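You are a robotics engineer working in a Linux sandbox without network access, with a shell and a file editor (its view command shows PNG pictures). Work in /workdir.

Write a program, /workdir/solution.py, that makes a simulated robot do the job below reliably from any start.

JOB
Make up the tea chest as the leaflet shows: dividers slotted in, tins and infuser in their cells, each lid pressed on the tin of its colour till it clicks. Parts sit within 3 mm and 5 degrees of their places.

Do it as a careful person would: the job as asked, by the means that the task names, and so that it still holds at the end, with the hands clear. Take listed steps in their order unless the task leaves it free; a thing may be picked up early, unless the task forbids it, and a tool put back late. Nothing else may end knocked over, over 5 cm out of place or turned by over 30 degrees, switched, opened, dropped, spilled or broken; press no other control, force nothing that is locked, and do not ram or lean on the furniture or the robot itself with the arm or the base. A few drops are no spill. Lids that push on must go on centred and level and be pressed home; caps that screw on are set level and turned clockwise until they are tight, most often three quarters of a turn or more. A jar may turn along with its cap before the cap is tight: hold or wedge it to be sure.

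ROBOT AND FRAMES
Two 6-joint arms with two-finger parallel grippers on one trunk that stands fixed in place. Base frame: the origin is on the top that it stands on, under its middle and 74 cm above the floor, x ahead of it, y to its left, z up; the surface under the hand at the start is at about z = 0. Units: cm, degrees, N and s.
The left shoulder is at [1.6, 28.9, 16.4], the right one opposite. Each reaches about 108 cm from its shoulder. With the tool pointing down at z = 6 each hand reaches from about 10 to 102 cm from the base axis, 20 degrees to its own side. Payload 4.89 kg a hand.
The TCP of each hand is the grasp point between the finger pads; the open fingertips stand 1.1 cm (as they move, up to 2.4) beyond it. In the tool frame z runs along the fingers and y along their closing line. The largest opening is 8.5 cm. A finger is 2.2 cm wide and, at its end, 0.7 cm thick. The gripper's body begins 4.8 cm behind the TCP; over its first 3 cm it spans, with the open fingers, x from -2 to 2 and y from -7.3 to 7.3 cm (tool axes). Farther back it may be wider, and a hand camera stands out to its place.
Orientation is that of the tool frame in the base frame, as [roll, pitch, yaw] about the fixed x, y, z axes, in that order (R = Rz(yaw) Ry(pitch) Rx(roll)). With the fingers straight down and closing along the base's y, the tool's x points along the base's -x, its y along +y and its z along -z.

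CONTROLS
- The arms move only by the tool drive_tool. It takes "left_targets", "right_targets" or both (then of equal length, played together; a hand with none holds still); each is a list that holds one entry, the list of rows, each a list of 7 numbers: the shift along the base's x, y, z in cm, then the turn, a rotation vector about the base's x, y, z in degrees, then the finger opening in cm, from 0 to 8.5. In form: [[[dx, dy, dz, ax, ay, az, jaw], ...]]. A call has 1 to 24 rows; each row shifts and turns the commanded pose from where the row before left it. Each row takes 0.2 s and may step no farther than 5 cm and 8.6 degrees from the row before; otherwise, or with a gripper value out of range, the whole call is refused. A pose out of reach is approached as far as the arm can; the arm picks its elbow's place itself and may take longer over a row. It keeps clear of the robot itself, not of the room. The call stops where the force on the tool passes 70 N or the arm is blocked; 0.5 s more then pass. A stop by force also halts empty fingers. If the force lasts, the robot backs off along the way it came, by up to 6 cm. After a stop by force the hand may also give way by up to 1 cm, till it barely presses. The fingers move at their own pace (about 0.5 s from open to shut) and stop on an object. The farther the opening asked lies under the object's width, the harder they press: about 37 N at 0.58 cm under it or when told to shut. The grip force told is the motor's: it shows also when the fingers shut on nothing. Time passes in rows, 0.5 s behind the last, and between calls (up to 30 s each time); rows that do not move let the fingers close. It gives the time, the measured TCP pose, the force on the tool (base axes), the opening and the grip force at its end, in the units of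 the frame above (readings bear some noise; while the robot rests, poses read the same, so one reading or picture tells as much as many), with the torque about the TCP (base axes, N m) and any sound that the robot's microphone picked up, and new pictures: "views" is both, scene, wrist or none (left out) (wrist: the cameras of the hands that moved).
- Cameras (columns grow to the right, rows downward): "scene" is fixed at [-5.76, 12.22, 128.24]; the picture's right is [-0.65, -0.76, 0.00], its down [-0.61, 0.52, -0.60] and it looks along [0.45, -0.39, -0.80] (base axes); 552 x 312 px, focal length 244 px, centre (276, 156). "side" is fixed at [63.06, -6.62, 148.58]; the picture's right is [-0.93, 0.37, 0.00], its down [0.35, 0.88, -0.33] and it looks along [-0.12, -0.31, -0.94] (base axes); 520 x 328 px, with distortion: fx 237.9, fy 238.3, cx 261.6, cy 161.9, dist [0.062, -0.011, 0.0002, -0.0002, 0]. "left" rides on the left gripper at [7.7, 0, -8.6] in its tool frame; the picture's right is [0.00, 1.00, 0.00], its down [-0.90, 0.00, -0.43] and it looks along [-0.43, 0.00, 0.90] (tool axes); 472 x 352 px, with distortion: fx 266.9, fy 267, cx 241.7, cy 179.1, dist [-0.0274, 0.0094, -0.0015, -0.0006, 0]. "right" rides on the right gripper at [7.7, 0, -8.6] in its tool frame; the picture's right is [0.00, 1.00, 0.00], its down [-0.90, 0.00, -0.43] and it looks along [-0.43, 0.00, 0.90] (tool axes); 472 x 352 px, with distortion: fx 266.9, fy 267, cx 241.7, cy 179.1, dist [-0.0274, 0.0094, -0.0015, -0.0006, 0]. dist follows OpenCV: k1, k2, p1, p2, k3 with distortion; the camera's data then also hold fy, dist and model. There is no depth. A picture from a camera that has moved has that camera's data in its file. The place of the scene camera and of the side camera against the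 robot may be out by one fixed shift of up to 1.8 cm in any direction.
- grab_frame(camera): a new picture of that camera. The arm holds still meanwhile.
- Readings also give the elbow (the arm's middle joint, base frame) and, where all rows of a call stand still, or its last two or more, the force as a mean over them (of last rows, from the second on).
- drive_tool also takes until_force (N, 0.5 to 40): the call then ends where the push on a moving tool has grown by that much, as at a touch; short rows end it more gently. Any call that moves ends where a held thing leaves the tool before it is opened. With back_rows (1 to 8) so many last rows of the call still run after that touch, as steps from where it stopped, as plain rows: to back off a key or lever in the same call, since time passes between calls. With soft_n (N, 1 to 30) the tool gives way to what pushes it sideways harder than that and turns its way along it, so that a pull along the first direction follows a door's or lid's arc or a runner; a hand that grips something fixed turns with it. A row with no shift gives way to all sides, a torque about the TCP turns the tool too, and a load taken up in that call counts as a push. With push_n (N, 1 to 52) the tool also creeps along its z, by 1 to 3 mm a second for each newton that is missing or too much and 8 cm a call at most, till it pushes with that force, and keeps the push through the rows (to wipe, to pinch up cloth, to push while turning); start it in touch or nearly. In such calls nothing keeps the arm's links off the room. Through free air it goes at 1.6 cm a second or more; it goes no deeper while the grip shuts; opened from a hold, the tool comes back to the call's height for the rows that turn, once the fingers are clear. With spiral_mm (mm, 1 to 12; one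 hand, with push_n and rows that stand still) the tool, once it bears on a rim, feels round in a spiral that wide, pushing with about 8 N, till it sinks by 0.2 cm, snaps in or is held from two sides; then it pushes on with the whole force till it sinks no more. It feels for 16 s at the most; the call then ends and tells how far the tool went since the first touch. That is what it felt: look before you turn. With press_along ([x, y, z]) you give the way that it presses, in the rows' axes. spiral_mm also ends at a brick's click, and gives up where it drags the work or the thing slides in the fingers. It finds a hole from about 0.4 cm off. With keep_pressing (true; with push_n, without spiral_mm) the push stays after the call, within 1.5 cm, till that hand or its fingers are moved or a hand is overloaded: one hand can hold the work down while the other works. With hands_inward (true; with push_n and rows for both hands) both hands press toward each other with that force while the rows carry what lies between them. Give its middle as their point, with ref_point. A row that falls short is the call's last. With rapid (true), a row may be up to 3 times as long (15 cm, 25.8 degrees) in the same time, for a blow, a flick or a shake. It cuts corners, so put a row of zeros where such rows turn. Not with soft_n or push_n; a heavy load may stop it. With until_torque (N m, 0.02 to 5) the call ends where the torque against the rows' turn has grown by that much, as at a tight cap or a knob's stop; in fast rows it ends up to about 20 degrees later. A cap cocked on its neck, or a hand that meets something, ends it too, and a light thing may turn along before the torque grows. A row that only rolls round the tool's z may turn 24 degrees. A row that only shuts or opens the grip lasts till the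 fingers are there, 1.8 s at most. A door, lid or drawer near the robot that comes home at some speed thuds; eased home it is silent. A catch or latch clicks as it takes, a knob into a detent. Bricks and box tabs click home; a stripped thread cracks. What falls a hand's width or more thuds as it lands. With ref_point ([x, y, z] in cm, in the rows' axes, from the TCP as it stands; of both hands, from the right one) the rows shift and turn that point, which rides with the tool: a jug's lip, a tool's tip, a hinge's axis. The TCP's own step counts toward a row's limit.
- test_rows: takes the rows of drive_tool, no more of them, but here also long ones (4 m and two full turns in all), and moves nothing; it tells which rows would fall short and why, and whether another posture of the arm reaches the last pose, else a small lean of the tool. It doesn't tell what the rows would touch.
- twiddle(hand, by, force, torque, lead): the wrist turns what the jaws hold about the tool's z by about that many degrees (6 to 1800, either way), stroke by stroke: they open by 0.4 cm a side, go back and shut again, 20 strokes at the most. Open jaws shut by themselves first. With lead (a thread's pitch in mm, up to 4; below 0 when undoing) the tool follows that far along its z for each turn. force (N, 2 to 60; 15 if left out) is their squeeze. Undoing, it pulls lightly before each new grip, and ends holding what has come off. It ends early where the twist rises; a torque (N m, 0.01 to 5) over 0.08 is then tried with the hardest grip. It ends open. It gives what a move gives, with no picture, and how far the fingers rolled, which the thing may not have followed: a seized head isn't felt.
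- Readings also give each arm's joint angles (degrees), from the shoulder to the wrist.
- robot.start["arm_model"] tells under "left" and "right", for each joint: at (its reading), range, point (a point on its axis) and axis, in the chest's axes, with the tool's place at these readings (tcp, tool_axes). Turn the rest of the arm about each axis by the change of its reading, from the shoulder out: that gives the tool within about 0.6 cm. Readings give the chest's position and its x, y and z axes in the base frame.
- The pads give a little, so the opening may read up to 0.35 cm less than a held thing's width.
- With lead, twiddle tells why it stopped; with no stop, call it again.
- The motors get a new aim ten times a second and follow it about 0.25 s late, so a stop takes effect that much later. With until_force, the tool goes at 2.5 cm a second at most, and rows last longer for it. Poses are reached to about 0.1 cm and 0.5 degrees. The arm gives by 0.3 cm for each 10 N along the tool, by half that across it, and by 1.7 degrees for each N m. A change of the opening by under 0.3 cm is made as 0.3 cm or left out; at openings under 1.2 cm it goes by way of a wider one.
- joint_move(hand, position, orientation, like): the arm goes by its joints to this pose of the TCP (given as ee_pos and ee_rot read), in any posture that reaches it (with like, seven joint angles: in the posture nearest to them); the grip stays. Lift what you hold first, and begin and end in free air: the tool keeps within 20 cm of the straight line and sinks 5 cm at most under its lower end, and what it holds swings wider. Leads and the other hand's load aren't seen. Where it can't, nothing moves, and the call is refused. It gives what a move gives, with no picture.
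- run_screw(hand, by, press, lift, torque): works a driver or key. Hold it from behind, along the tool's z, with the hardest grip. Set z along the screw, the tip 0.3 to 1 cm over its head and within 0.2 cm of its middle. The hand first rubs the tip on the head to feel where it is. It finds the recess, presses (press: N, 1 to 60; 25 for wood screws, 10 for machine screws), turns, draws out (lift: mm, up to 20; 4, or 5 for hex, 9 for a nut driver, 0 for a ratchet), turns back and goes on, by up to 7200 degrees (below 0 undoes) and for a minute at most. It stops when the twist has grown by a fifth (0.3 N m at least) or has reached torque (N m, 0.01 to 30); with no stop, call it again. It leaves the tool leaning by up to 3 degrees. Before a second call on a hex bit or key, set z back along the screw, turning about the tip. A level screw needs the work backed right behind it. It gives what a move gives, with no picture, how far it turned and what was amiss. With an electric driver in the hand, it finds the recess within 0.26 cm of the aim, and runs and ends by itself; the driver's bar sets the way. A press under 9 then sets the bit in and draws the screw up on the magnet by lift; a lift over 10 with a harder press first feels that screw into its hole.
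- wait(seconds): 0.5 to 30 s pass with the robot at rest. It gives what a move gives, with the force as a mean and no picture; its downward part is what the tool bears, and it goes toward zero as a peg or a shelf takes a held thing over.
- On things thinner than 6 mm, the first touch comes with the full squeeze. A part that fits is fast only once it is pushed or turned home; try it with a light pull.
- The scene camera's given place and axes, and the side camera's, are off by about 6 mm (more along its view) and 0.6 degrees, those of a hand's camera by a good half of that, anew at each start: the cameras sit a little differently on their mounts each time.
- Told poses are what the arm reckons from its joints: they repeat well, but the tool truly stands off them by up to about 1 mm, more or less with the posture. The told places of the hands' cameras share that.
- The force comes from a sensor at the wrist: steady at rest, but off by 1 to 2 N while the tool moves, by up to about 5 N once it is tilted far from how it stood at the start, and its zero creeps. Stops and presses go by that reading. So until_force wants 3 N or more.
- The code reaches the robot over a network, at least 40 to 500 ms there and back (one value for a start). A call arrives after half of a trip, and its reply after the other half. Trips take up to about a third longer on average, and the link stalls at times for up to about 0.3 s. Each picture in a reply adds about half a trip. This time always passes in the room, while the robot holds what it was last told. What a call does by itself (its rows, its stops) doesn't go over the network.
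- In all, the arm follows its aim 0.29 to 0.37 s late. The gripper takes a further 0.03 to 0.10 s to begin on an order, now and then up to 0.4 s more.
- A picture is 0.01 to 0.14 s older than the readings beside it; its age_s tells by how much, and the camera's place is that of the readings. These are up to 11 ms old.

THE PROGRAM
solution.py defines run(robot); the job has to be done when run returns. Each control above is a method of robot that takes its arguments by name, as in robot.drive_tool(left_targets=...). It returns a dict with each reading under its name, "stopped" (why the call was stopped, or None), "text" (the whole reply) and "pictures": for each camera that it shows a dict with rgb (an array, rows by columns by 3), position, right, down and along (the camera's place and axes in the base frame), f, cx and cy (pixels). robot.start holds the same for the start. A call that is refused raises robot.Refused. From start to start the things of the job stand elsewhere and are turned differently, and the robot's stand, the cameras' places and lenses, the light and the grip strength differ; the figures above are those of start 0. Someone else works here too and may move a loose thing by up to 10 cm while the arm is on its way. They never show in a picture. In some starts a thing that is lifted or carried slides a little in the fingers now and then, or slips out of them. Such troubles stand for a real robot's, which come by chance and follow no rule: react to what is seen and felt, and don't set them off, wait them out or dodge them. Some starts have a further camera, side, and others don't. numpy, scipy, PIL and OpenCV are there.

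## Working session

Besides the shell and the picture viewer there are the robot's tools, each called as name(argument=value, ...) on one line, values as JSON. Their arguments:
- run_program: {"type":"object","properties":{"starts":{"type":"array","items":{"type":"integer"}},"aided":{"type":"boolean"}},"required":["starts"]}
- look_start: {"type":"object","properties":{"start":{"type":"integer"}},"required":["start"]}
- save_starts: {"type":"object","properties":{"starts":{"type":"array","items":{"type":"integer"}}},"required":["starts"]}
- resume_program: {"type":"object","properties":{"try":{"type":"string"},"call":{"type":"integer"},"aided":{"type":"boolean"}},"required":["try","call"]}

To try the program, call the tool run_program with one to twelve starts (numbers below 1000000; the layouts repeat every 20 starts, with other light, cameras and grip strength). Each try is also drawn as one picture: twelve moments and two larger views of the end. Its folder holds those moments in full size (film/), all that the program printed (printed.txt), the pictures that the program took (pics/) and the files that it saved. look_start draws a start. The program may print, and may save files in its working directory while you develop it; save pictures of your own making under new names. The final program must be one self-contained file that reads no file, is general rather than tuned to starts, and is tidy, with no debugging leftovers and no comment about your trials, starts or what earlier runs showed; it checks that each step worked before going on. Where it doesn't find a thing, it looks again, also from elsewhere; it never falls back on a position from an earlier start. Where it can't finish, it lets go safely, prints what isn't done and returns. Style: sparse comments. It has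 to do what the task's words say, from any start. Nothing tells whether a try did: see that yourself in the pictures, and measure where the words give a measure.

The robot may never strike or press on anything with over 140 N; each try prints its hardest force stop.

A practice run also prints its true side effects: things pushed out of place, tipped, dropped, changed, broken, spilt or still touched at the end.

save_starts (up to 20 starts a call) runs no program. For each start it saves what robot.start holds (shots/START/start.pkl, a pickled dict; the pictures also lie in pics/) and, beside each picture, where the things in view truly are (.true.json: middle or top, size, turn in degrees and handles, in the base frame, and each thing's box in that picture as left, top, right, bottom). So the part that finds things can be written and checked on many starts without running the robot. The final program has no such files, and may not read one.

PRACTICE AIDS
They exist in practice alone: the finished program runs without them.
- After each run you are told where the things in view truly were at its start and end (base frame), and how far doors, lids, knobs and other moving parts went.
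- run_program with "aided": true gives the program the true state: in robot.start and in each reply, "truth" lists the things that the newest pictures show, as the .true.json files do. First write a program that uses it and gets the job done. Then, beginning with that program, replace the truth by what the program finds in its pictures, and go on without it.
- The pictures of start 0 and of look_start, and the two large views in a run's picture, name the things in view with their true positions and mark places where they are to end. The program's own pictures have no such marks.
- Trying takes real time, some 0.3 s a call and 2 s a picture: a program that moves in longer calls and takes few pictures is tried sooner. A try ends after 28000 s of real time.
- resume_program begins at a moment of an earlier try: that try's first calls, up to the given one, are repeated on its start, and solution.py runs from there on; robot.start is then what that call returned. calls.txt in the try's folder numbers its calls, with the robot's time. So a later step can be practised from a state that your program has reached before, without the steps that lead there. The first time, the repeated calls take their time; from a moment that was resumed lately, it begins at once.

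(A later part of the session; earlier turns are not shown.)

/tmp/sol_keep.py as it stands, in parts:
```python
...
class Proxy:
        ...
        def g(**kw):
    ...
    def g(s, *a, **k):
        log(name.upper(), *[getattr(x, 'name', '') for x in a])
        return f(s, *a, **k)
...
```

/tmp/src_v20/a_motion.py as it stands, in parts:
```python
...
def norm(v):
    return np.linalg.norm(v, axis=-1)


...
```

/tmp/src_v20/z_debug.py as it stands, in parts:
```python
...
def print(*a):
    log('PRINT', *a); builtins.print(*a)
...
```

run_program(starts=[40,41,42,43,44,45,46,47,48,49], aided=false)

```text
start 40: the program ran to its end; ended at 1170 s after 539 calls; force stops 0; side effects: none; picture: runs/032_start40/film.png
truly, at the start (base frame, cm): wooden tea chest middle [36.3, -8.1, 2.4], turned 0.0 degrees; long divider middle [43.6, -39.7, 2.8], turned -106.0 degrees; short divider middle [33.1, -36.6, 2.8], turned -106.0 degrees; short divider middle [38.3, -38.1, 2.8], turned -106.0 degrees; red tea tin middle [23.9, 10.6, 5.8], turned -85.0 degrees; blue tea tin middle [32.0, 21.3, 5.8], turned -85.0 degrees; green tea tin middle [41.8, 12.1, 5.8], turned -85.0 degrees; yellow tea tin middle [32.8, 11.3, 5.8], turned -85.0 degrees; purple tea tin middle [23.0, 20.6, 5.8], turned -85.0 degrees; tea infuser middle [41.0, 22.1, 5.5], turned -85.0 degrees; red tin lid middle [26.0, -42.3, 2.8], turned -106.0 degrees; blue tin lid middle [23.4, -29.7, 2.8], turned -106.0 degrees; green tin lid middle [30.2, -27.9, 2.8], turned -106.0 degrees; yellow tin lid middle [21.3, -37.0, 2.8], turned -106.0 degrees; purple tin lid middle [28.1, -35.1, 2.8], turned -106.0 degrees; tea chest leaflet middle [64.6, -1.5, 13.3], turned -92.0 degrees
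truly, at the end (base frame, cm): wooden tea chest middle [36.3, -8.1, 2.4], turned 0.0 degrees; long divider middle [36.3, -8.1, 2.8], turned 0.0 degrees; short divider middle [33.3, -8.1, 2.8], turned 90.0 degrees; short divider middle [39.4, -8.1, 2.8], turned 90.0 degrees; red tea tin middle [30.3, -5.0, 4.6], turned -180.0 degrees; blue tea tin middle [36.3, -5.1, 4.6], turned -89.0 degrees; green tea tin middle [42.4, -5.0, 4.6], turned -90.0 degrees; yellow tea tin middle [30.3, -11.1, 4.6], turned 179.0 degrees; purple tea tin middle [42.5, -11.0, 4.6], turned 179.0 degrees; tea infuser middle [36.3, -11.1, 4.3], turned -118.0 degrees; red tin lid middle [30.3, -5.0, 8.2], turned -46.0 degrees; blue tin lid middle [36.3, -5.1, 8.2], turned -75.0 degrees; green tin lid middle [42.4, -5.0, 8.2], turned -75.0 degrees; yellow tin lid middle [30.3, -11.1, 8.2], turned -77.0 degrees; purple tin lid middle [42.5, -11.0, 8.2], turned -63.0 degrees; divider board middle [33.1, -36.6, 1.0], turned -106.0 degrees
short divider: it slid in the fingers
red tin: stopped in row 8 (left hand): the held thing left the tool; the commanded pose is now the measured one
red tin: stopped in row 9 (left hand): the held thing left the tool; the commanded pose is now the measured one
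red tin: stopped in row 7 (left hand): the held thing left the tool; the commanded pose is now the measured one
The tea chest is made up.

start 41: the program ran to its end; ended at 961 s after 518 calls; force stops 0; side effects: none; picture: runs/032_start41/film.png
truly, at the start (base frame, cm): wooden tea chest middle [32.5, -13.4, 2.4], turned 17.0 degrees; long divider middle [42.6, -38.6, 2.8], turned -85.0 degrees; short divider middle [31.7, -39.5, 2.8], turned -85.0 degrees; short divider middle [37.2, -39.0, 2.8], turned -85.0 degrees; red tea tin middle [23.2, 11.0, 5.8], turned -109.0 degrees; blue tea tin middle [34.9, 17.5, 5.8], turned -109.0 degrees; green tea tin middle [40.2, 5.2, 5.8], turned -109.0 degrees; yellow tea tin middle [31.7, 8.1, 5.8], turned -109.0 degrees; purple tea tin middle [26.4, 20.4, 5.8], turned -109.0 degrees; tea infuser middle [43.4, 14.6, 5.5], turned -109.0 degrees; red tin lid middle [27.1, -47.4, 2.8], turned -85.0 degrees; blue tin lid middle [20.2, -36.6, 2.8], turned -85.0 degrees; green tin lid middle [25.9, -32.4, 2.8], turned -85.0 degrees; yellow tin lid middle [20.8, -44.2, 2.8], turned -85.0 degrees; purple tin lid middle [26.5, -39.9, 2.8], turned -85.0 degrees; tea chest leaflet middle [61.8, -27.6, 13.3], turned -92.0 degrees
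truly, at the end (base frame, cm): wooden tea chest middle [32.5, -13.4, 2.4], turned 17.0 degrees; long divider middle [32.5, -13.4, 2.8], turned 17.0 degrees; short divider middle [29.6, -14.3, 2.8], turned 107.0 degrees; short divider middle [35.5, -12.5, 2.8], turned 107.0 degrees; red tea tin middle [25.8, -12.3, 4.6], turned -163.0 degrees; blue tea tin middle [31.6, -10.5, 4.6], turned -72.0 degrees; green tea tin middle [37.4, -8.7, 4.6], turned -73.0 degrees; yellow tea tin middle [27.6, -18.2, 4.6], turned -165.0 degrees; purple tea tin middle [39.3, -14.4, 4.6], turned -163.0 degrees; tea infuser middle [33.4, -16.4, 4.3], turned -121.0 degrees; red tin lid middle [25.8, -12.3, 8.2], turned -9.0 degrees; blue tin lid middle [31.6, -10.5, 8.2], turned -67.0 degrees; green tin lid middle [37.4, -8.7, 8.2], turned -46.0 degrees; yellow tin lid middle [27.6, -18.2, 8.2], turned -55.0 degrees; purple tin lid middle [39.3, -14.4, 8.2], turned -53.0 degrees; divider board middle [31.7, -39.5, 1.0], turned -85.0 degrees
green tin: it slid in the fingers
green lid: it slid in the fingers
green lid: it slid in the fingers
The tea chest is made up.

start 42: the program ran to its end; ended at 864 s after 404 calls; force stops 0; side effects: none; picture: runs/032_start42/film.png
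truly, at the start (base frame, cm): wooden tea chest middle [33.4, 0.5, 2.4], turned 94.0 degrees; long divider middle [43.6, -24.0, 2.8], turned -82.0 degrees; short divider middle [32.7, -25.5, 2.8], turned -82.0 degrees; short divider middle [38.1, -24.8, 2.8], turned -82.0 degrees; red tea tin middle [24.5, 18.9, 5.8], turned -85.0 degrees; blue tea tin middle [32.6, 29.6, 5.8], turned -85.0 degrees; green tea tin middle [42.4, 20.4, 5.8], turned -85.0 degrees; yellow tea tin middle [33.5, 19.7, 5.8], turned -85.0 degrees; purple tea tin middle [23.6, 28.8, 5.8], turned -85.0 degrees; tea infuser middle [41.6, 30.4, 5.5], turned -85.0 degrees; red tin lid middle [28.6, -33.7, 2.8], turned -82.0 degrees; blue tin lid middle [21.0, -23.3, 2.8], turned -82.0 degrees; green tin lid middle [26.5, -18.8, 2.8], turned -82.0 degrees; yellow tin lid middle [22.1, -30.9, 2.8], turned -82.0 degrees; purple tin lid middle [27.5, -26.3, 2.8], turned -82.0 degrees; tea chest leaflet middle [64.6, -8.1, 13.3], turned -92.0 degrees
truly, at the end (base frame, cm): wooden tea chest middle [33.4, 0.5, 2.4], turned 94.0 degrees; long divider middle [33.4, 0.5, 2.8], turned 94.0 degrees; short divider middle [33.6, -2.5, 2.8], turned 4.0 degrees; short divider middle [33.2, 3.6, 2.8], turned 4.0 degrees; red tea tin middle [30.7, -5.8, 4.6], turned -176.0 degrees; blue tea tin middle [30.3, 0.3, 4.6], turned -178.0 degrees; green tea tin middle [30.0, 6.4, 4.6], turned -86.0 degrees; yellow tea tin middle [36.8, -5.4, 4.6], turned -86.0 degrees; purple tea tin middle [36.0, 6.8, 4.6], turned 4.0 degrees; tea infuser middle [36.4, 0.7, 4.3], turned -126.0 degrees; red tin lid middle [30.7, -5.8, 8.2], turned -33.0 degrees; blue tin lid middle [30.3, 0.3, 8.2], turned -50.0 degrees;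 green tin lid middle [30.0, 6.4, 8.2], turned -63.0 degrees; yellow tin lid middle [36.8, -5.4, 8.2], turned -77.0 degrees; purple tin lid middle [36.0, 6.8, 8.2], turned -32.0 degrees; divider board middle [32.7, -25.5, 1.0], turned -82.0 degrees
The tea chest is made up.

start 43: the program ran to its end; ended at 948 s after 396 calls; force stops 0; side effects: none; picture: runs/032_start43/film.png
truly, at the start (base frame, cm): wooden tea chest middle [35.0, 0.1, 2.4], turned 127.0 degrees; long divider middle [46.7, -26.9, 2.8], turned -88.0 degrees; short divider middle [35.7, -27.2, 2.8], turned -88.0 degrees; short divider middle [41.2, -27.1, 2.8], turned -88.0 degrees; red tea tin middle [25.0, 23.8, 5.8], turned -86.0 degrees; blue tea tin middle [33.3, 34.4, 5.8], turned -86.0 degrees; green tea tin middle [43.0, 25.0, 5.8], turned -86.0 degrees; yellow tea tin middle [34.0, 24.4, 5.8], turned -86.0 degrees; purple tea tin middle [24.3, 33.8, 5.8], turned -86.0 degrees; tea infuser middle [42.3, 35.0, 5.5], turned -86.0 degrees; red tin lid middle [30.8, -34.9, 2.8], turned -88.0 degrees; blue tin lid middle [24.4, -23.8, 2.8], turned -88.0 degrees; green tin lid middle [30.3, -19.9, 2.8], turned -88.0 degrees; yellow tin lid middle [24.7, -31.4, 2.8], turned -88.0 degrees; purple tin lid middle [30.5, -27.4, 2.8], turned -88.0 degrees; tea chest leaflet middle [63.4, -6.3, 13.3], turned -89.0 degrees
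truly, at the end (base frame, cm): wooden tea chest middle [35.0, 0.1, 2.4], turned 127.0 degrees; long divider middle [35.1, 0.1, 2.8], turned -53.0 degrees; short divider middle [36.9, -2.3, 2.8], turned -143.0 degrees; short divider middle [33.2, 2.6, 2.8], turned -143.0 degrees; red tea tin middle [36.3, -6.5, 4.6], turned -142.0 degrees; blue tea tin middle [32.6, -1.7, 4.6], turned -144.0 degrees; green tea tin middle [29.0, 3.2, 4.6], turned -142.0 degrees; yellow tea tin middle [41.2, -3.0, 4.6], turned -53.0 degrees; purple tea tin middle [33.8, 6.9, 4.6], turned 38.0 degrees; tea infuser middle [37.5, 2.0, 4.3], turned -112.0 degrees; red tin lid middle [36.3, -6.5, 8.2], turned -35.0 degrees; blue tin lid middle [32.6, -1.7, 8.2], turned -37.0 degrees; green tin lid middle [29.0, 3.2, 8.2], turned -35.0 degrees; yellow tin lid middle [41.2, -3.0, 8.2], turned -50.0 degrees; purple tin lid middle [33.8, 6.9, 8.2], turned -35.0 degrees; tea tin board middle [33.6, 29.4, 1.0], turned -86.0 degrees
The tea chest is made up.

start 44: the program ran to its end; ended at 1282 s after 521 calls; force stops 0; side effects: none; picture: runs/032_start44/film.png
truly, at the start (base frame, cm): wooden tea chest middle [31.6, 0.2, 2.4], turned -86.0 degrees; long divider middle [43.3, -24.6, 2.8], turned -93.0 degrees; short divider middle [32.3, -24.1, 2.8], turned -93.0 degrees; short divider middle [37.8, -24.3, 2.8], turned -93.0 degrees; red tea tin middle [24.2, 25.4, 5.8], turned -96.0 degrees; blue tea tin middle [34.2, 34.4, 5.8], turned -96.0 degrees; green tea tin middle [42.1, 23.5, 5.8], turned -96.0 degrees; yellow tea tin middle [33.2, 24.4, 5.8], turned -96.0 degrees; purple tea tin middle [25.3, 35.3, 5.8], turned -96.0 degrees; tea infuser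 middle [43.2, 33.4, 5.5], turned -96.0 degrees; red tin lid middle [26.7, -31.4, 2.8], turned -93.0 degrees; blue tin lid middle [21.2, -19.8, 2.8], turned -93.0 degrees; green tin lid middle [27.4, -16.4, 2.8], turned -93.0 degrees; yellow tin lid middle [20.9, -27.4, 2.8], turned -93.0 degrees; purple tin lid middle [27.1, -23.9, 2.8], turned -93.0 degrees; tea chest leaflet middle [62.6, -12.0, 13.3], turned -103.0 degrees
truly, at the end (base frame, cm): wooden tea chest middle [31.6, 0.2, 2.4], turned -86.0 degrees; long divider middle [31.6, 0.2, 2.8], turned -86.0 degrees; short divider middle [31.4, 3.3, 2.8], turned -176.0 degrees; short divider middle [31.8, -2.8, 2.8], turned -176.0 degrees; red tea tin middle [34.1, 6.5, 4.6], turned -86.0 degrees; blue tea tin middle [34.7, 0.5, 4.6], turned -178.0 degrees; green tea tin middle [35.1, -5.6, 4.6], turned -176.0 degrees; yellow tea tin middle [28.1, 6.1, 4.6], turned -86.0 degrees; purple tea tin middle [29.0, -6.2, 4.6], turned -84.0 degrees; tea infuser middle [28.5, -0.1, 4.3], turned -138.0 degrees; red tin lid middle [34.1, 6.5, 8.2], turned -28.0 degrees; blue tin lid middle [34.7, 0.5, 8.2], turned -89.0 degrees; green tin lid middle [35.1, -5.6, 8.2], turned -88.0 degrees; yellow tin lid middle [28.1, 6.1, 8.2], turned -58.0 degrees; purple tin lid middle [29.0, -6.2, 8.2], turned -71.0 degrees; tea tin board middle [33.7, 29.4, 1.0], turned -96.0 degrees
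long divider: it did not go in
red tin: stopped in row 8 (left hand): the held thing left the tool; the commanded pose is now the measured one
blue tin: stopped in row 6 (left hand): the held thing left the tool; the commanded pose is now the measured one
green tin: it slid in the fingers
The tea chest is made up.

start 45: the program ran to its end; ended at 856 s after 424 calls; force stops 0; side effects: none; picture: runs/032_start45/film.png
truly, at the start (base frame, cm): wooden tea chest middle [32.2, -7.0, 2.4], turned 110.0 degrees; long divider middle [43.0, -37.7, 2.8], turned -100.0 degrees; short divider middle [32.2, -35.8, 2.8], turned -100.0 degrees; short divider middle [37.6, -36.7, 2.8], turned -100.0 degrees; red tea tin middle [25.8, 15.8, 5.8], turned -74.0 degrees; blue tea tin middle [31.7, 27.9, 5.8], turned -74.0 degrees; green tea tin middle [43.1, 20.8, 5.8], turned -74.0 degrees; yellow tea tin middle [34.5, 18.3, 5.8], turned -74.0 degrees; purple tea tin middle [23.0, 25.4, 5.8], turned -74.0 degrees; tea infuser middle [40.3, 30.4, 5.5], turned -74.0 degrees; red tin lid middle [25.8, -42.2, 2.8], turned -100.0 degrees; blue tin lid middle [21.8, -30.1, 2.8], turned -100.0 degrees; green tin lid middle [28.4, -27.5, 2.8], turned -100.0 degrees; yellow tin lid middle [20.5, -37.5, 2.8], turned -100.0 degrees; purple tin lid middle [27.1, -34.8, 2.8], turned -100.0 degrees; tea chest leaflet middle [66.3, -8.7, 13.3], turned -92.0 degrees
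truly, at the end (base frame, cm): wooden tea chest middle [32.2, -7.0, 2.4], turned 110.0 degrees; long divider middle [32.2, -7.0, 2.8], turned 110.0 degrees; short divider middle [31.2, -4.2, 2.8], turned 20.0 degrees; short divider middle [33.3, -9.9, 2.8], turned 20.0 degrees; red tea tin middle [31.4, -13.8, 4.6], turned -70.0 degrees; blue tea tin middle [29.3, -8.0, 4.6], turned -160.0 degrees; green tea tin middle [27.3, -2.3, 4.6], turned -160.0 degrees; yellow tea tin middle [37.2, -11.8, 4.6], turned -70.0 degrees; purple tea tin middle [33.0, -0.2, 4.6], turned -70.0 degrees; tea infuser middle [35.0, -6.0, 4.3], turned -99.0 degrees; red tin lid middle [31.4, -13.8, 8.2], turned -65.0 degrees; blue tin lid middle [29.3, -8.0, 8.2], turned -81.0 degrees; green tin lid middle [27.3, -2.3, 8.2], turned -50.0 degrees; yellow tin lid middle [37.2, -11.8, 8.2], turned -95.0 degrees; purple tin lid middle [33.0, -0.2, 8.2], turned -49.0 degrees; divider board middle [32.2, -35.8, 1.0], turned -100.0 degrees
The tea chest is made up.

start 46: the program ran to its end; ended at 954 s after 411 calls; force stops 0; side effects: none; picture: runs/032_start46/film.png
truly, at the start (base frame, cm): wooden tea chest middle [32.5, 1.3, 2.4], turned 132.0 degrees; long divider middle [47.0, -28.3, 2.8], turned -91.0 degrees; short divider middle [36.0, -28.1, 2.8], turned -91.0 degrees; short divider middle [41.5, -28.2, 2.8], turned -91.0 degrees; red tea tin middle [26.3, 22.8, 5.8], turned -83.0 degrees; blue tea tin middle [34.0, 33.9, 5.8], turned -83.0 degrees; green tea tin middle [44.2, 25.1, 5.8], turned -83.0 degrees; yellow tea tin middle [35.2, 23.9, 5.8], turned -83.0 degrees; purple tea tin middle [25.1, 32.7, 5.8], turned -83.0 degrees; tea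 infuser middle [42.9, 35.0, 5.5], turned -83.0 degrees; red tin lid middle [30.7, -35.5, 2.8], turned -91.0 degrees; blue tin lid middle [24.9, -24.1, 2.8], turned -91.0 degrees; green tin lid middle [30.9, -20.5, 2.8], turned -91.0 degrees; yellow tin lid middle [24.7, -31.7, 2.8], turned -91.0 degrees; purple tin lid middle [30.8, -28.0, 2.8], turned -91.0 degrees; tea chest leaflet middle [65.6, -4.1, 13.3], turned -92.0 degrees
truly, at the end (base frame, cm): wooden tea chest middle [32.5, 1.3, 2.4], turned 132.0 degrees; long divider middle [32.5, 1.3, 2.8], turned -47.0 degrees; short divider middle [34.6, -0.9, 2.8], turned -138.0 degrees; short divider middle [30.4, 3.6, 2.8], turned -137.0 degrees; red tea tin middle [34.4, -5.2, 4.6], turned -137.0 degrees; blue tea tin middle [30.3, -0.8, 4.6], turned -138.0 degrees; green tea tin middle [26.2, 3.7, 4.6], turned -137.0 degrees; yellow tea tin middle [38.8, -1.3, 4.6], turned -47.0 degrees; purple tea tin middle [30.6, 7.9, 4.6], turned -47.0 degrees; tea infuser middle [34.7, 3.4, 4.3], turned -101.0 degrees; red tin lid middle [34.4, -5.2, 8.2], turned -33.0 degrees; blue tin lid middle [30.3, -0.8, 8.2], turned -34.0 degrees; green tin lid middle [26.2, 3.7, 8.2], turned -33.0 degrees; yellow tin lid middle [38.8, -1.3, 8.2], turned -48.0 degrees; purple tin lid middle [30.6, 7.9, 8.2], turned -48.0 degrees; tea tin board middle [34.6, 28.9, 1.0], turned -83.0 degrees
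green tin: it did not go in
The tea chest is made up.

start 47: the program ran to its end; ended at 970 s after 406 calls; force stops 0; side effects: none; picture: runs/032_start47/film.png
truly, at the start (base frame, cm): wooden tea chest middle [31.5, 0.7, 2.4], turned 41.0 degrees; long divider middle [44.4, -31.9, 2.8], turned -105.0 degrees; short divider middle [33.8, -29.0, 2.8], turned -105.0 degrees; short divider middle [39.1, -30.5, 2.8], turned -105.0 degrees; red tea tin middle [23.0, 20.2, 5.8], turned -89.0 degrees; blue tea tin middle [31.9, 30.3, 5.8], turned -89.0 degrees; green tea tin middle [41.0, 20.4, 5.8], turned -89.0 degrees; yellow tea tin middle [32.0, 20.3, 5.8], turned -89.0 degrees; purple tea tin middle [22.9, 30.2, 5.8], turned -89.0 degrees; tea infuser middle [40.9, 30.4, 5.5], turned -89.0 degrees; red tin lid middle [26.8, -35.0, 2.8], turned -105.0 degrees; blue tin lid middle [23.9, -22.5, 2.8], turned -105.0 degrees; green tin lid middle [30.7, -20.5, 2.8], turned -105.0 degrees; yellow tin lid middle [22.0, -29.8, 2.8], turned -105.0 degrees; purple tin lid middle [28.7, -27.7, 2.8], turned -105.0 degrees; tea chest leaflet middle [65.5, -0.6, 13.3], turned -102.0 degrees
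truly, at the end (base frame, cm): wooden tea chest middle [31.5, 0.7, 2.4], turned 41.0 degrees; long divider middle [31.5, 0.6, 2.8], turned -139.0 degrees; short divider middle [29.2, -1.4, 2.8], turned -49.0 degrees; short divider middle [33.8, 2.7, 2.8], turned -49.0 degrees; red tea tin middle [24.9, -1.0, 4.6], turned -139.0 degrees; blue tea tin middle [29.5, 2.9, 4.6], turned -48.0 degrees; green tea tin middle [34.1, 7.0, 4.6], turned -49.0 degrees; yellow tea tin middle [28.9, -5.7, 4.6], turned -140.0 degrees; purple tea tin middle [38.2, 2.4, 4.6], turned -139.0 degrees; tea infuser middle [33.4, -1.7, 4.3], turned -88.0 degrees; red tin lid middle [24.9, -1.0, 8.2], turned -49.0 degrees; blue tin lid middle [29.5, 2.9, 8.2], turned -78.0 degrees; green tin lid middle [34.1, 7.0, 8.2], turned -79.0 degrees; yellow tin lid middle [28.9, -5.7, 8.2], turned -95.0 degrees; purple tin lid middle [38.2, 2.4, 8.2], turned -93.0 degrees; divider board middle [33.8, -29.0, 1.0], turned -105.0 degrees
The tea chest is made up.

start 48: the program ran to its end; ended at 1340 s after 596 calls; force stops 0; side effects: none; picture: runs/032_start48/film.png
truly, at the start (base frame, cm): wooden tea chest middle [30.4, -11.9, 2.4], turned 148.0 degrees; long divider middle [43.2, -36.2, 2.8], turned -86.0 degrees; short divider middle [32.2, -37.0, 2.8], turned -86.0 degrees; short divider middle [37.7, -36.6, 2.8], turned -86.0 degrees; red tea tin middle [23.1, 16.2, 5.8], turned -107.0 degrees; blue tea tin middle [34.7, 23.1, 5.8], turned -107.0 degrees; green tea tin middle [40.3, 10.8, 5.8], turned -107.0 degrees; yellow tea tin middle [31.7, 13.5, 5.8], turned -107.0 degrees; purple tea tin middle [26.1, 25.8, 5.8], turned -107.0 degrees; tea infuser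 middle [43.3, 20.4, 5.5], turned -107.0 degrees; red tin lid middle [27.6, -44.9, 2.8], turned -86.0 degrees; blue tin lid middle [20.8, -34.0, 2.8], turned -86.0 degrees; green tin lid middle [26.5, -29.9, 2.8], turned -86.0 degrees; yellow tin lid middle [21.3, -41.6, 2.8], turned -86.0 degrees; purple tin lid middle [27.0, -37.4, 2.8], turned -86.0 degrees; tea chest leaflet middle [63.3, -10.3, 13.3], turned -87.0 degrees
truly, at the end (base frame, cm): wooden tea chest middle [30.4, -11.9, 2.4], turned 148.0 degrees; long divider middle [30.4, -11.9, 2.8], turned -32.0 degrees; short divider middle [27.8, -10.3, 2.8], turned 58.0 degrees; short divider middle [33.0, -13.5, 2.8], turned 58.0 degrees; red tea tin middle [33.9, -17.7, 4.6], turned -122.0 degrees; blue tea tin middle [28.8, -14.5, 4.6], turned -122.0 degrees; green tea tin middle [23.5, -11.3, 4.6], turned -122.0 degrees; yellow tea tin middle [37.3, -12.6, 4.6], turned 149.0 degrees; purple tea tin middle [26.9, -6.0, 4.6], turned 148.0 degrees; tea infuser middle [32.0, -9.3, 4.3], turned -73.0 degrees; red tin lid middle [33.9, -17.7, 8.2], turned -29.0 degrees; blue tin lid middle [28.8, -14.5, 8.2], turned -88.0 degrees; green tin lid middle [23.5, -11.3, 8.2], turned -57.0 degrees; yellow tin lid middle [37.3, -12.6, 8.2], turned -56.0 degrees; purple tin lid middle [26.9, -6.0, 8.2], turned -13.0 degrees; divider board middle [32.2, -37.0, 1.0], turned -86.0 degrees
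short divider: stopped in row 5 (right hand): the held thing left the tool; the commanded pose is now the measured one
red tin: it slid in the fingers
blue tin: stopped in row 6 (left hand): the held thing left the tool; the commanded pose is now the measured one
blue lid: it did not go in
yellow tin: it slid in the fingers
infuser: stopped in row 13 (left hand): the held thing left the tool; the commanded pose is now the measured one
The tea chest is made up.

start 49: the program ran to its end; ended at 1081 s after 495 calls; force stops 0; side effects: none; picture: runs/032_start49/film.png
truly, at the start (base frame, cm): wooden tea chest middle [38.3, 1.0, 2.4], turned 110.0 degrees; long divider middle [43.2, -28.8, 2.8], turned -92.0 degrees; short divider middle [32.2, -28.4, 2.8], turned -92.0 degrees; short divider middle [37.7, -28.6, 2.8], turned -92.0 degrees; red tea tin middle [24.6, 22.3, 5.8], turned -78.0 degrees; blue tea tin middle [31.3, 34.0, 5.8], turned -78.0 degrees; green tea tin middle [42.2, 26.2, 5.8], turned -78.0 degrees; yellow tea tin middle [33.4, 24.3, 5.8], turned -78.0 degrees; purple tea tin middle [22.5, 32.1, 5.8], turned -78.0 degrees; tea infuser middle [40.1, 35.9, 5.5], turned -78.0 degrees; red tin lid middle [26.8, -35.8, 2.8], turned -92.0 degrees; blue tin lid middle [21.2, -24.3, 2.8], turned -92.0 degrees; green tin lid middle [27.3, -20.8, 2.8], turned -92.0 degrees; yellow tin lid middle [20.9, -31.9, 2.8], turned -92.0 degrees; purple tin lid middle [27.1, -28.3, 2.8], turned -92.0 degrees; tea chest leaflet middle [63.5, -10.2, 13.3], turned -80.0 degrees
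truly, at the end (base frame, cm): wooden tea chest middle [38.3, 0.9, 2.4], turned 110.0 degrees; long divider middle [38.3, 0.9, 2.8], turned -69.0 degrees; short divider middle [39.4, -1.9, 2.8], turned -159.0 degrees; short divider middle [37.2, 3.8, 2.8], turned -160.0 degrees; red tea tin middle [37.6, -5.9, 4.6], turned -159.0 degrees; blue tea tin middle [35.4, -0.1, 4.6], turned -159.0 degrees; green tea tin middle [33.4, 5.5, 4.6], turned -69.0 degrees; yellow tea tin middle [43.3, -3.9, 4.6], turned -69.0 degrees; purple tea tin middle [39.0, 7.7, 4.6], turned 21.0 degrees; tea infuser middle [41.2, 2.0, 4.3], turned -117.0 degrees; red tin lid middle [37.6, -5.9, 8.2], turned -42.0 degrees; blue tin lid middle [35.4, -0.1, 8.2], turned -56.0 degrees; green tin lid middle [33.4, 5.5, 8.2], turned -56.0 degrees; yellow tin lid middle [43.3, -3.9, 8.2], turned -85.0 degrees; purple tin lid middle [39.0, 7.7, 8.2], turned -42.0 degrees; tea tin board middle [32.3, 29.1, 1.0], turned -78.0 degrees
long divider: it did not go in
yellow lid: it did not go in
The tea chest is made up.
```

```bash
cd /workdir; ls runs/032_start40; cat > chk.py <<'E'
import sys, numpy as np
# rows: start; chest x y yaw; long; short; short; red; blue; green; yellow; purple (x y yaw); infuser x y
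cells=[(-6.1,3.05),(0,3.05),(6.1,3.05),(-6.1,-3.05),(6.1,-3.05),(0,-3.05)]
w=lambda a,p:(a+p/2)%p-p/2
for l in open(sys.argv[1]):
    s,*g=l.split(';'); g=[list(map(float,x.split())) for x in g]
    cx,cy,cyaw=g[0]; a=np.radians(cyaw); R=np.array([[np.cos(a),np.sin(a)],[-np.sin(a),np.cos(a)]])
    loc=[R@(np.array(p[:2])-(cx,cy)) for p in g[1:]]
    goals=[(0,0),(np.sign(loc[1][0])*3.05,0),(-np.sign(loc[1][0])*3.05,0)]+cells
    e=[np.linalg.norm(p-q) for p,q in zip(loc,goals)]
    y=[w(g[1][2]-cyaw,180),w(g[2][2]-cyaw-90,180),w(g[3][2]-cyaw-90,180)]+[w(p[2]-cyaw,90) for p in g[4:9]]
    print(s,'worst %.1f mm'%(10*max(e)),'%.0f deg'%max(map(abs,y)),(10*np.array(e)).round(1))
E
cat > e032.txt <<'E'
40;36.3 -8.1 0;36.3 -8.1 0;33.3 -8.1 90;39.4 -8.1 90;30.3 -5.0 -180;36.3 -5.1 -89;42.4 -5.0 -90;30.3 -11.1 179;42.5 -11.0 179;36.3 -11.1
41;32.5 -13.4 17;32.5 -13.4 17;29.6 -14.3 107;35.5 -12.5 107;25.8 -12.3 -163;31.6 -10.5 -72;37.4 -8.7 -73;27.6 -18.2 -165;39.3 -14.4 -163;33.4 -16.4
42;33.4 0.5 94;33.4 0.5 94;33.6 -2.5 4;33.2 3.6 4;30.7 -5.8 -176;30.3 0.3 -178;30.0 6.4 -86;36.8 -5.4 -86;36.0 6.8 4;36.4 0.7
43;35.0 0.1 127;35.1 0.1 -53;36.9 -2.3 -143;33.2 2.6 -143;36.3 -6.5 -142;32.6 -1.7 -144;29.0 3.2 -142;41.2 -3.0 -53;33.8 6.9 38;37.5 2.0
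44;31.6 0.2 -86;31.6 0.2 -86;31.4 3.3 -176;31.8 -2.8 -176;34.1 6.5 -86;34.7 0.5 -178;35.1 -5.6 -176;28.1 6.1 -86;29.0 -6.2 -84;28.5 -0.1
45;32.2 -7.0 110;32.2 -7.0 110;31.2 -4.2 20;33.3 -9.9 20;31.4 -13.8 -70;29.3 -8.0 -160;27.3 -2.3 -160;37.2 -11.8 -70;33.0 -0.2 -70;35.0 -6.0
46;32.5 1.3 132;32.5 1.3 -47;34.6 -0.9 -138;30.4 3.6 -137;34.4 -5.2 -137;30.3 -0.8 -138;26.2 3.7 -137;38.8 -1.3 -47;30.6 7.9 -47;34.7 3.4
47;31.5 0.7 41;31.5 0.6 -139;29.2 -1.4 -49;33.8 2.7 -49;24.9 -1.0 -139;29.5 2.9 -48;34.1 7.0 -49;28.9 -5.7 -140;38.2 2.4 -139;33.4 -1.7
48;30.4 -11.9 148;30.4 -11.9 -32;27.8 -10.3 58;33.0 -13.5 58;33.9 -17.7 -122;28.8 -14.5 -122;23.5 -11.3 -122;37.3 -12.6 149;26.9 -6.0 148;32.0 -9.3
49;38.3 0.9 110;38.3 0.9 -69;39.4 -1.9 -159;37.2 3.8 -160;37.6 -5.9 -159;35.4 -0.1 -159;33.4 5.5 -69;43.3 -3.9 -69;39.0 7.7 21;41.2 2.0
E
python chk.py e032.txt
```

```text
calls.txt
film
film.png
pics
printed.txt
solution.py
40 worst 1.8 mm 1 deg [0.  0.5 0.5 1.1 0.5 0.5 1.1 1.8 0.5]
41 worst 1.5 mm 2 deg [0.  0.2 0.8 0.4 0.2 0.4 1.1 1.5 0.8]
42 worst 0.8 mm 2 deg [0.  0.4 0.6 0.8 0.6 0.7 0.7 0.2 0.4]
43 worst 1.3 mm 1 deg [1.  0.7 0.7 1.3 0.5 1.2 1.1 1.  0.9]
44 worst 1.2 mm 2 deg [0.  0.6 0.4 1.2 1.  0.8 0.4 1.  1. ]
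45 worst 1.2 mm 0 deg [0.  0.8 0.7 0.3 0.5 0.5 1.2 0.3 0.8]
46 worst 1.2 mm 1 deg [0.  0.9 0.7 1.1 0.9 1.  1.2 0.9 0.9]
47 worst 1.4 mm 1 deg [1.  1.  0.  0.  1.  0.  1.  1.  1.4]
48 worst 1.2 mm 1 deg [0.  0.2 0.2 0.6 0.2 1.2 1.2 1.  0.2]
49 worst 1.2 mm 1 deg [0.  0.9 0.7 0.8 0.5 1.  1.2 0.8 0.7]
```

View /workdir/runs/032_start48/film.png

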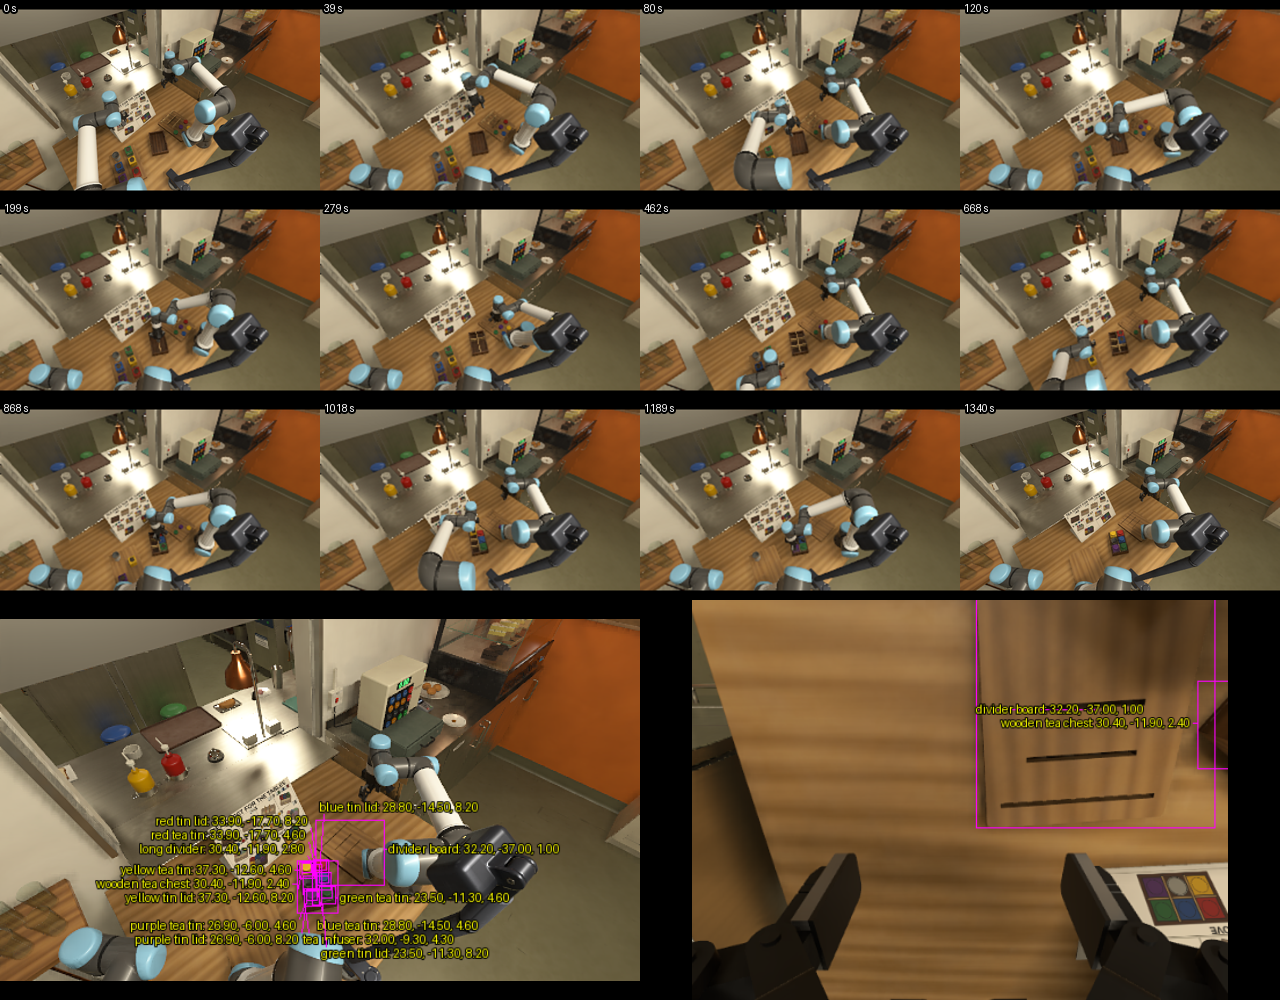

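```bash
cd /workdir; ls v | head -80; ls runs/002_start0/pics | head -40
```

```text
a.png
all_left.png
all_right.png
all_scene.png
b.png
e0.png
e1.png
e2.png
e3.png
e4.png
o.png
000_left.json
000_left.png
000_right.json
000_right.png
000_scene.json
000_scene.png
000_side.json
000_side.png
007_left.json
007_left.png
010_left.json
010_left.png
012_left.json
012_left.png
014_left.json
014_left.png
017_left.json
017_left.png
019_left.json
019_left.png
022_left.json
022_left.png
024_left.json
024_left.png
027_left.json
027_left.png
029_left.json
029_left.png
032_left.json
032_left.png
034_left.json
034_left.png
037_left.json
037_left.png
040_right.json
040_right.png
043_right.json
043_right.png
045_right.json
045_right.png
```

```bash
cd /workdir; python - <<'E'
import glob,cv2,numpy as np
fs=sorted(f for f in glob.glob('runs/00[23]_start0/pics/*.png') if 'scene' not in f and 'side' not in f)
print(len(fs))
ims=[]
for f in fs[:48]:
    im=cv2.resize(cv2.imread(f),(236,176)); cv2.putText(im,f[5:8]+' '+f.split('/')[-1][:-4],(3,14),0,0.45,(0,255,255),1); ims.append(im)
while len(ims)%8: ims.append(ims[0]*0)
cv2.imwrite('v/a.png',np.vstack([np.hstack(ims[i:i+8]) for i in range(0,len(ims),8)]))
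E
```

```text
26
```

View /workdir/v/a.png

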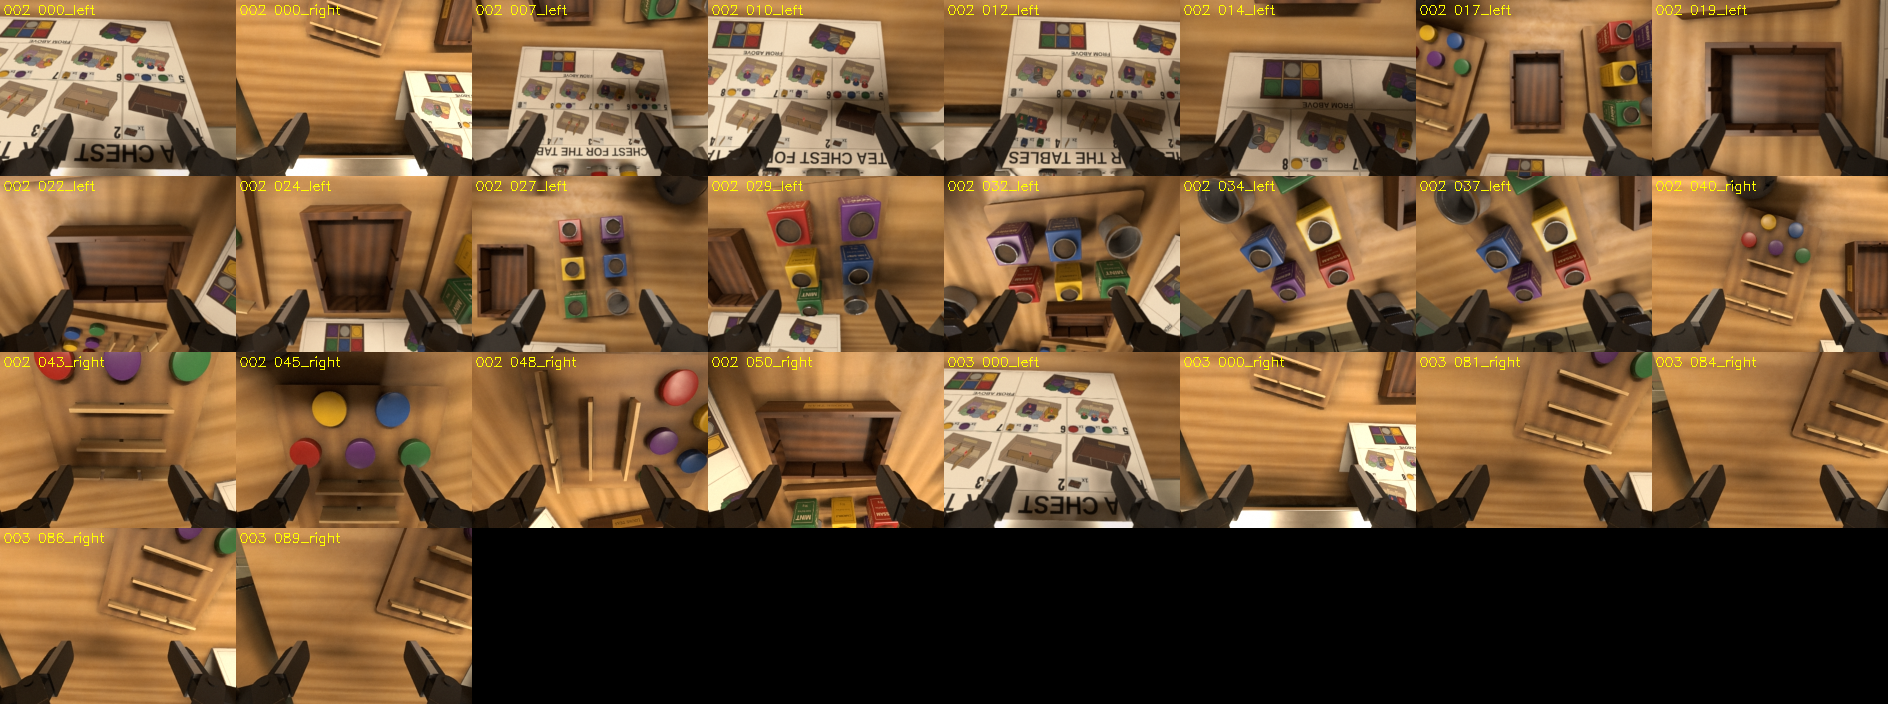

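```bash
cd /workdir; python - <<'E'
import cv2,numpy as np
ims=[cv2.resize(cv2.imread(f'runs/002_start0/pics/{n}_left.png')[::-1,::-1],None,fx=2,fy=2,interpolation=cv2.INTER_CUBIC) for n in ('000','010','012','014')]
cv2.imwrite('v/a.png',np.vstack([np.hstack(ims[:2]),np.hstack(ims[2:])]))
E
```

```text
(no output)
```

View /workdir/v/a.png

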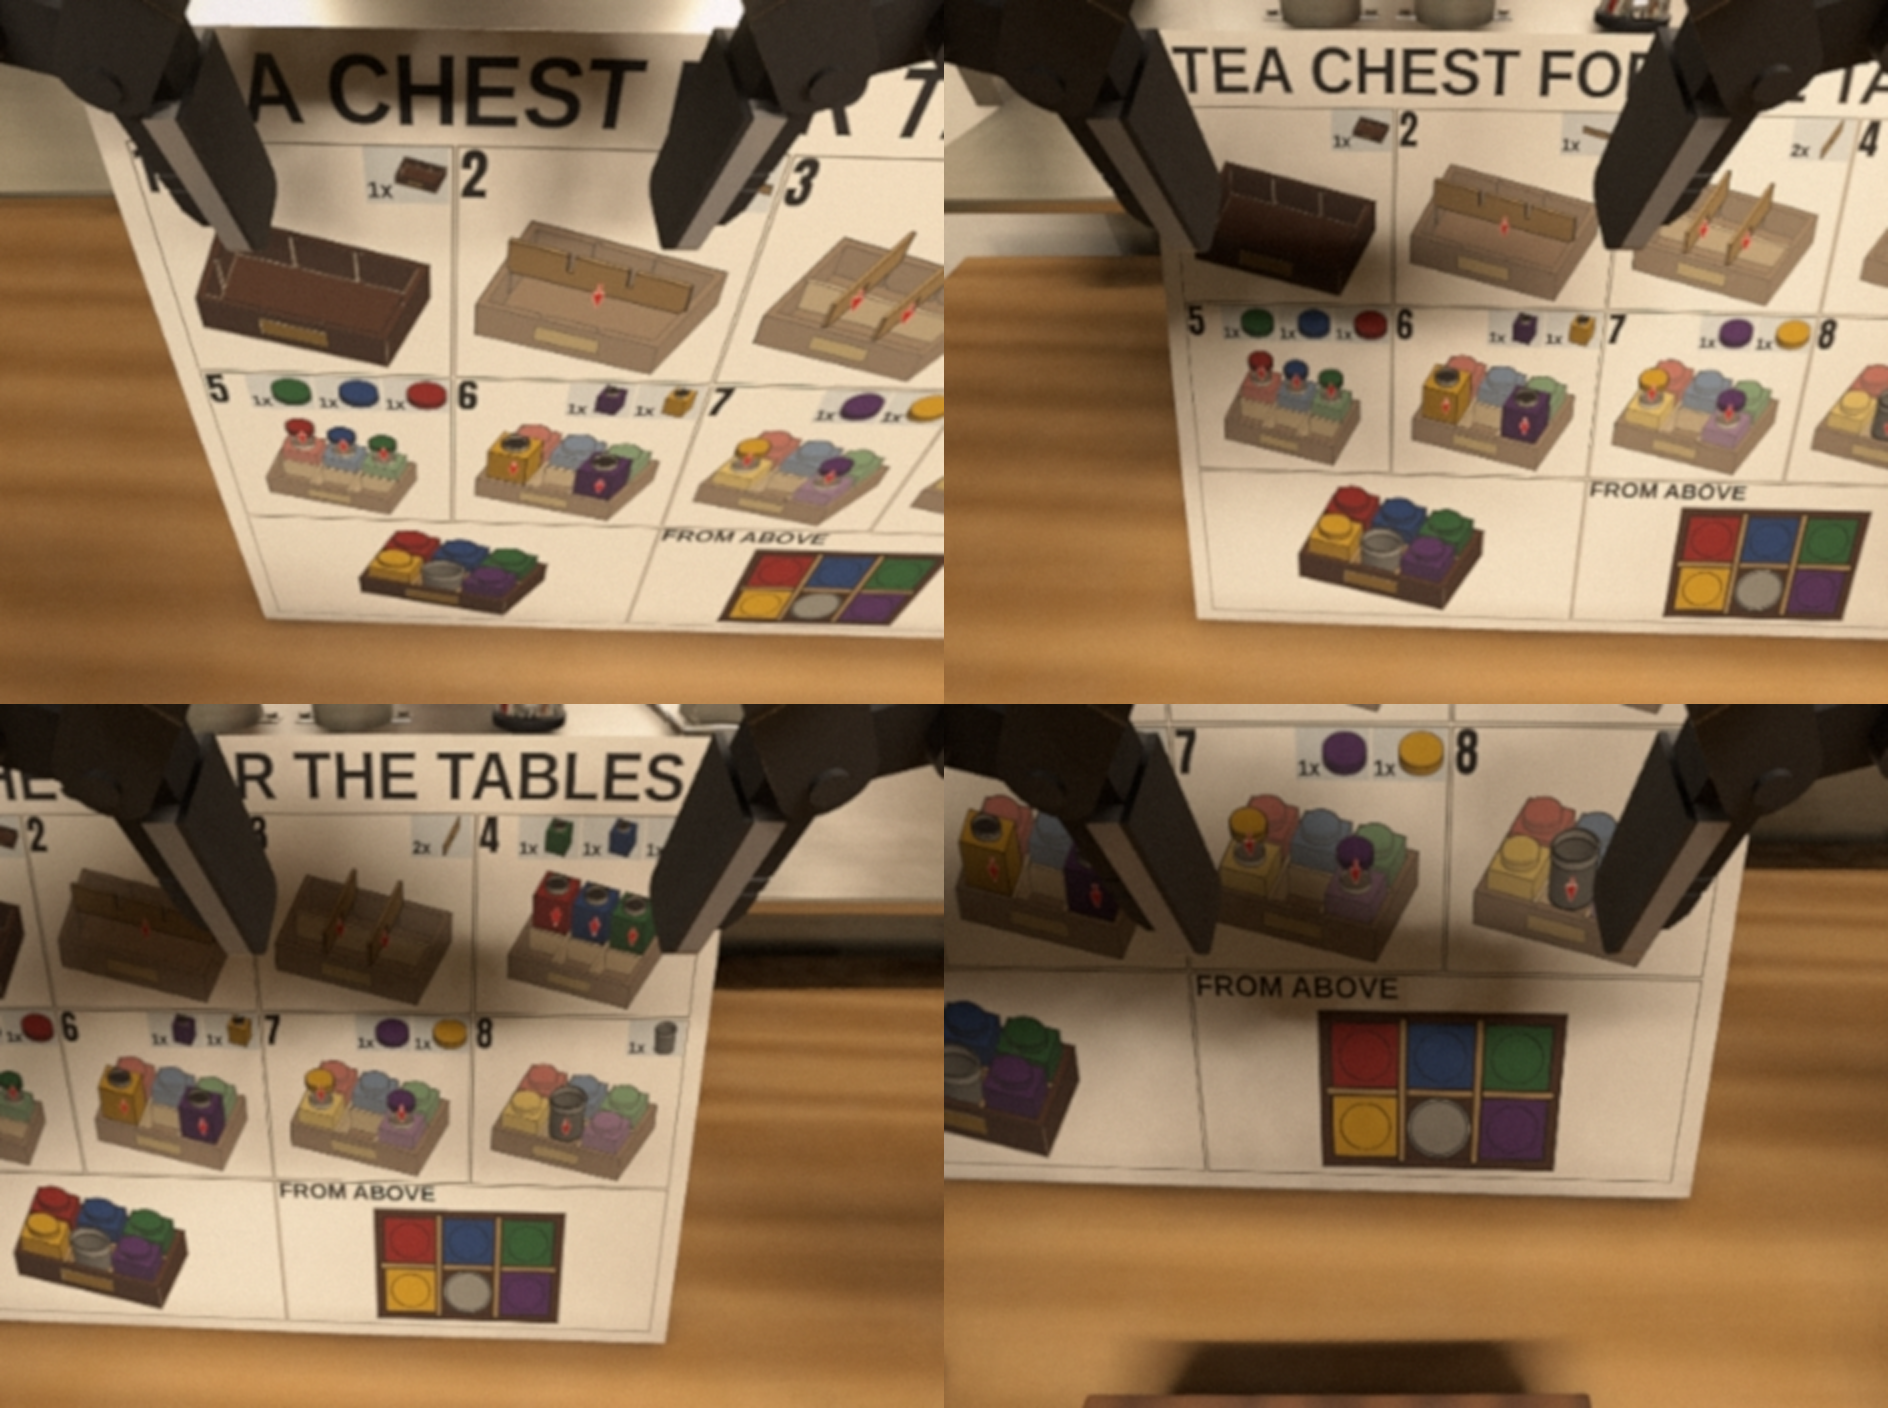

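```bash
cd /workdir; ls runs/032_start48/pics | grep png | head -50 | tr '\n' ' '; sed -n 78,135p runs/032_start48/calls.txt | tr '\n' ';'; cat runs/032_start48/pics/$(ls runs/032_start48/pics | grep json | sed -n 30p) | head -c 900
```

```text
000_left.png 000_right.png 000_scene.png 000_side.png 008_left.png 012_left.png 016_left.png 021_right.png 025_right.png 028_right.png 036_left.png 040_left.png 044_left.png 048_left.png 052_left.png 059_right.png 063_right.png 067_right.png 071_right.png 074_right.png 081_right.png 085_right.png 090_right.png 102_right.png 106_right.png 111_right.png 118_right.png 128_right.png 133_right.png 137_right.png 148_left.png 152_left.png 155_left.png 160_right.png 163_right.png 166_right.png 170_right.png 173_right.png 176_right.png 181_right.png 187_right.png 200_right.png 204_left.png 208_left.png 214_left.png 225_left.png 229_left.png 234_left.png 244_left.png 248_left.png 78 209.6 s drive_tool;79 210.1 s test_rows;80 214.2 s drive_tool;81 215.6 s drive_tool;82 217.9 s drive_tool;83 221.0 s drive_tool;84 222.7 s drive_tool;85 224.1 s drive_tool;86 226.0 s drive_tool;87 226.2 s test_rows;88 232.0 s drive_tool;89 234.5 s drive_tool;90 235.6 s drive_tool;91 236.9 s drive_tool;92 239.1 s drive_tool;93 240.3 s drive_tool;94 242.4 s drive_tool;95 244.5 s drive_tool;96 247.0 s drive_tool;97 252.0 s drive_tool;98 253.6 s drive_tool;99 255.7 s drive_tool;100 257.2 s drive_tool;101 257.7 s test_rows;102 263.5 s drive_tool;103 265.2 s drive_tool;104 266.5 s drive_tool;105 268.8 s drive_tool;106 271.9 s drive_tool;107 273.6 s drive_tool;108 275.0 s drive_tool;109 276.9 s drive_tool;110 277.1 s test_rows;111 278.7 s drive_tool;112 280.2 s drive_tool;113 282.1 s drive_tool;114 284.3 s drive_tool;115 288.8 s drive_tool;116 289.1 s test_rows;117 292.4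 s drive_tool;118 293.7 s drive_tool;119 294.1 s test_rows;120 297.2 s drive_tool;121 298.5 s drive_tool;122 298.9 s test_rows;123 302.1 s drive_tool;124 303.4 s drive_tool;125 309.1 s drive_tool;126 309.3 s test_rows;127 312.1 s drive_tool;128 313.4 s drive_tool;129 313.8 s test_rows;130 316.9 s drive_tool;131 318.2 s drive_tool;132 318.6 s test_rows;133 321.7 s drive_tool;134 323.1 s drive_tool;135 353.4 s test_rows;{"position": [31.43, -27.07, 13.67], "right": [0.9978, 0.0675, 0.0013], "down": [0.0602, -0.8984, 0.4351], "along": [0.0306, -0.434, -0.9004], "f": 266.9, "cx": 241.7, "cy": 179.1, "fy": 267.0, "dist": [-0.0274, 0.0094, -0.0015, -0.0006, 0], "model": "radial", "age_s": 0.026}
```

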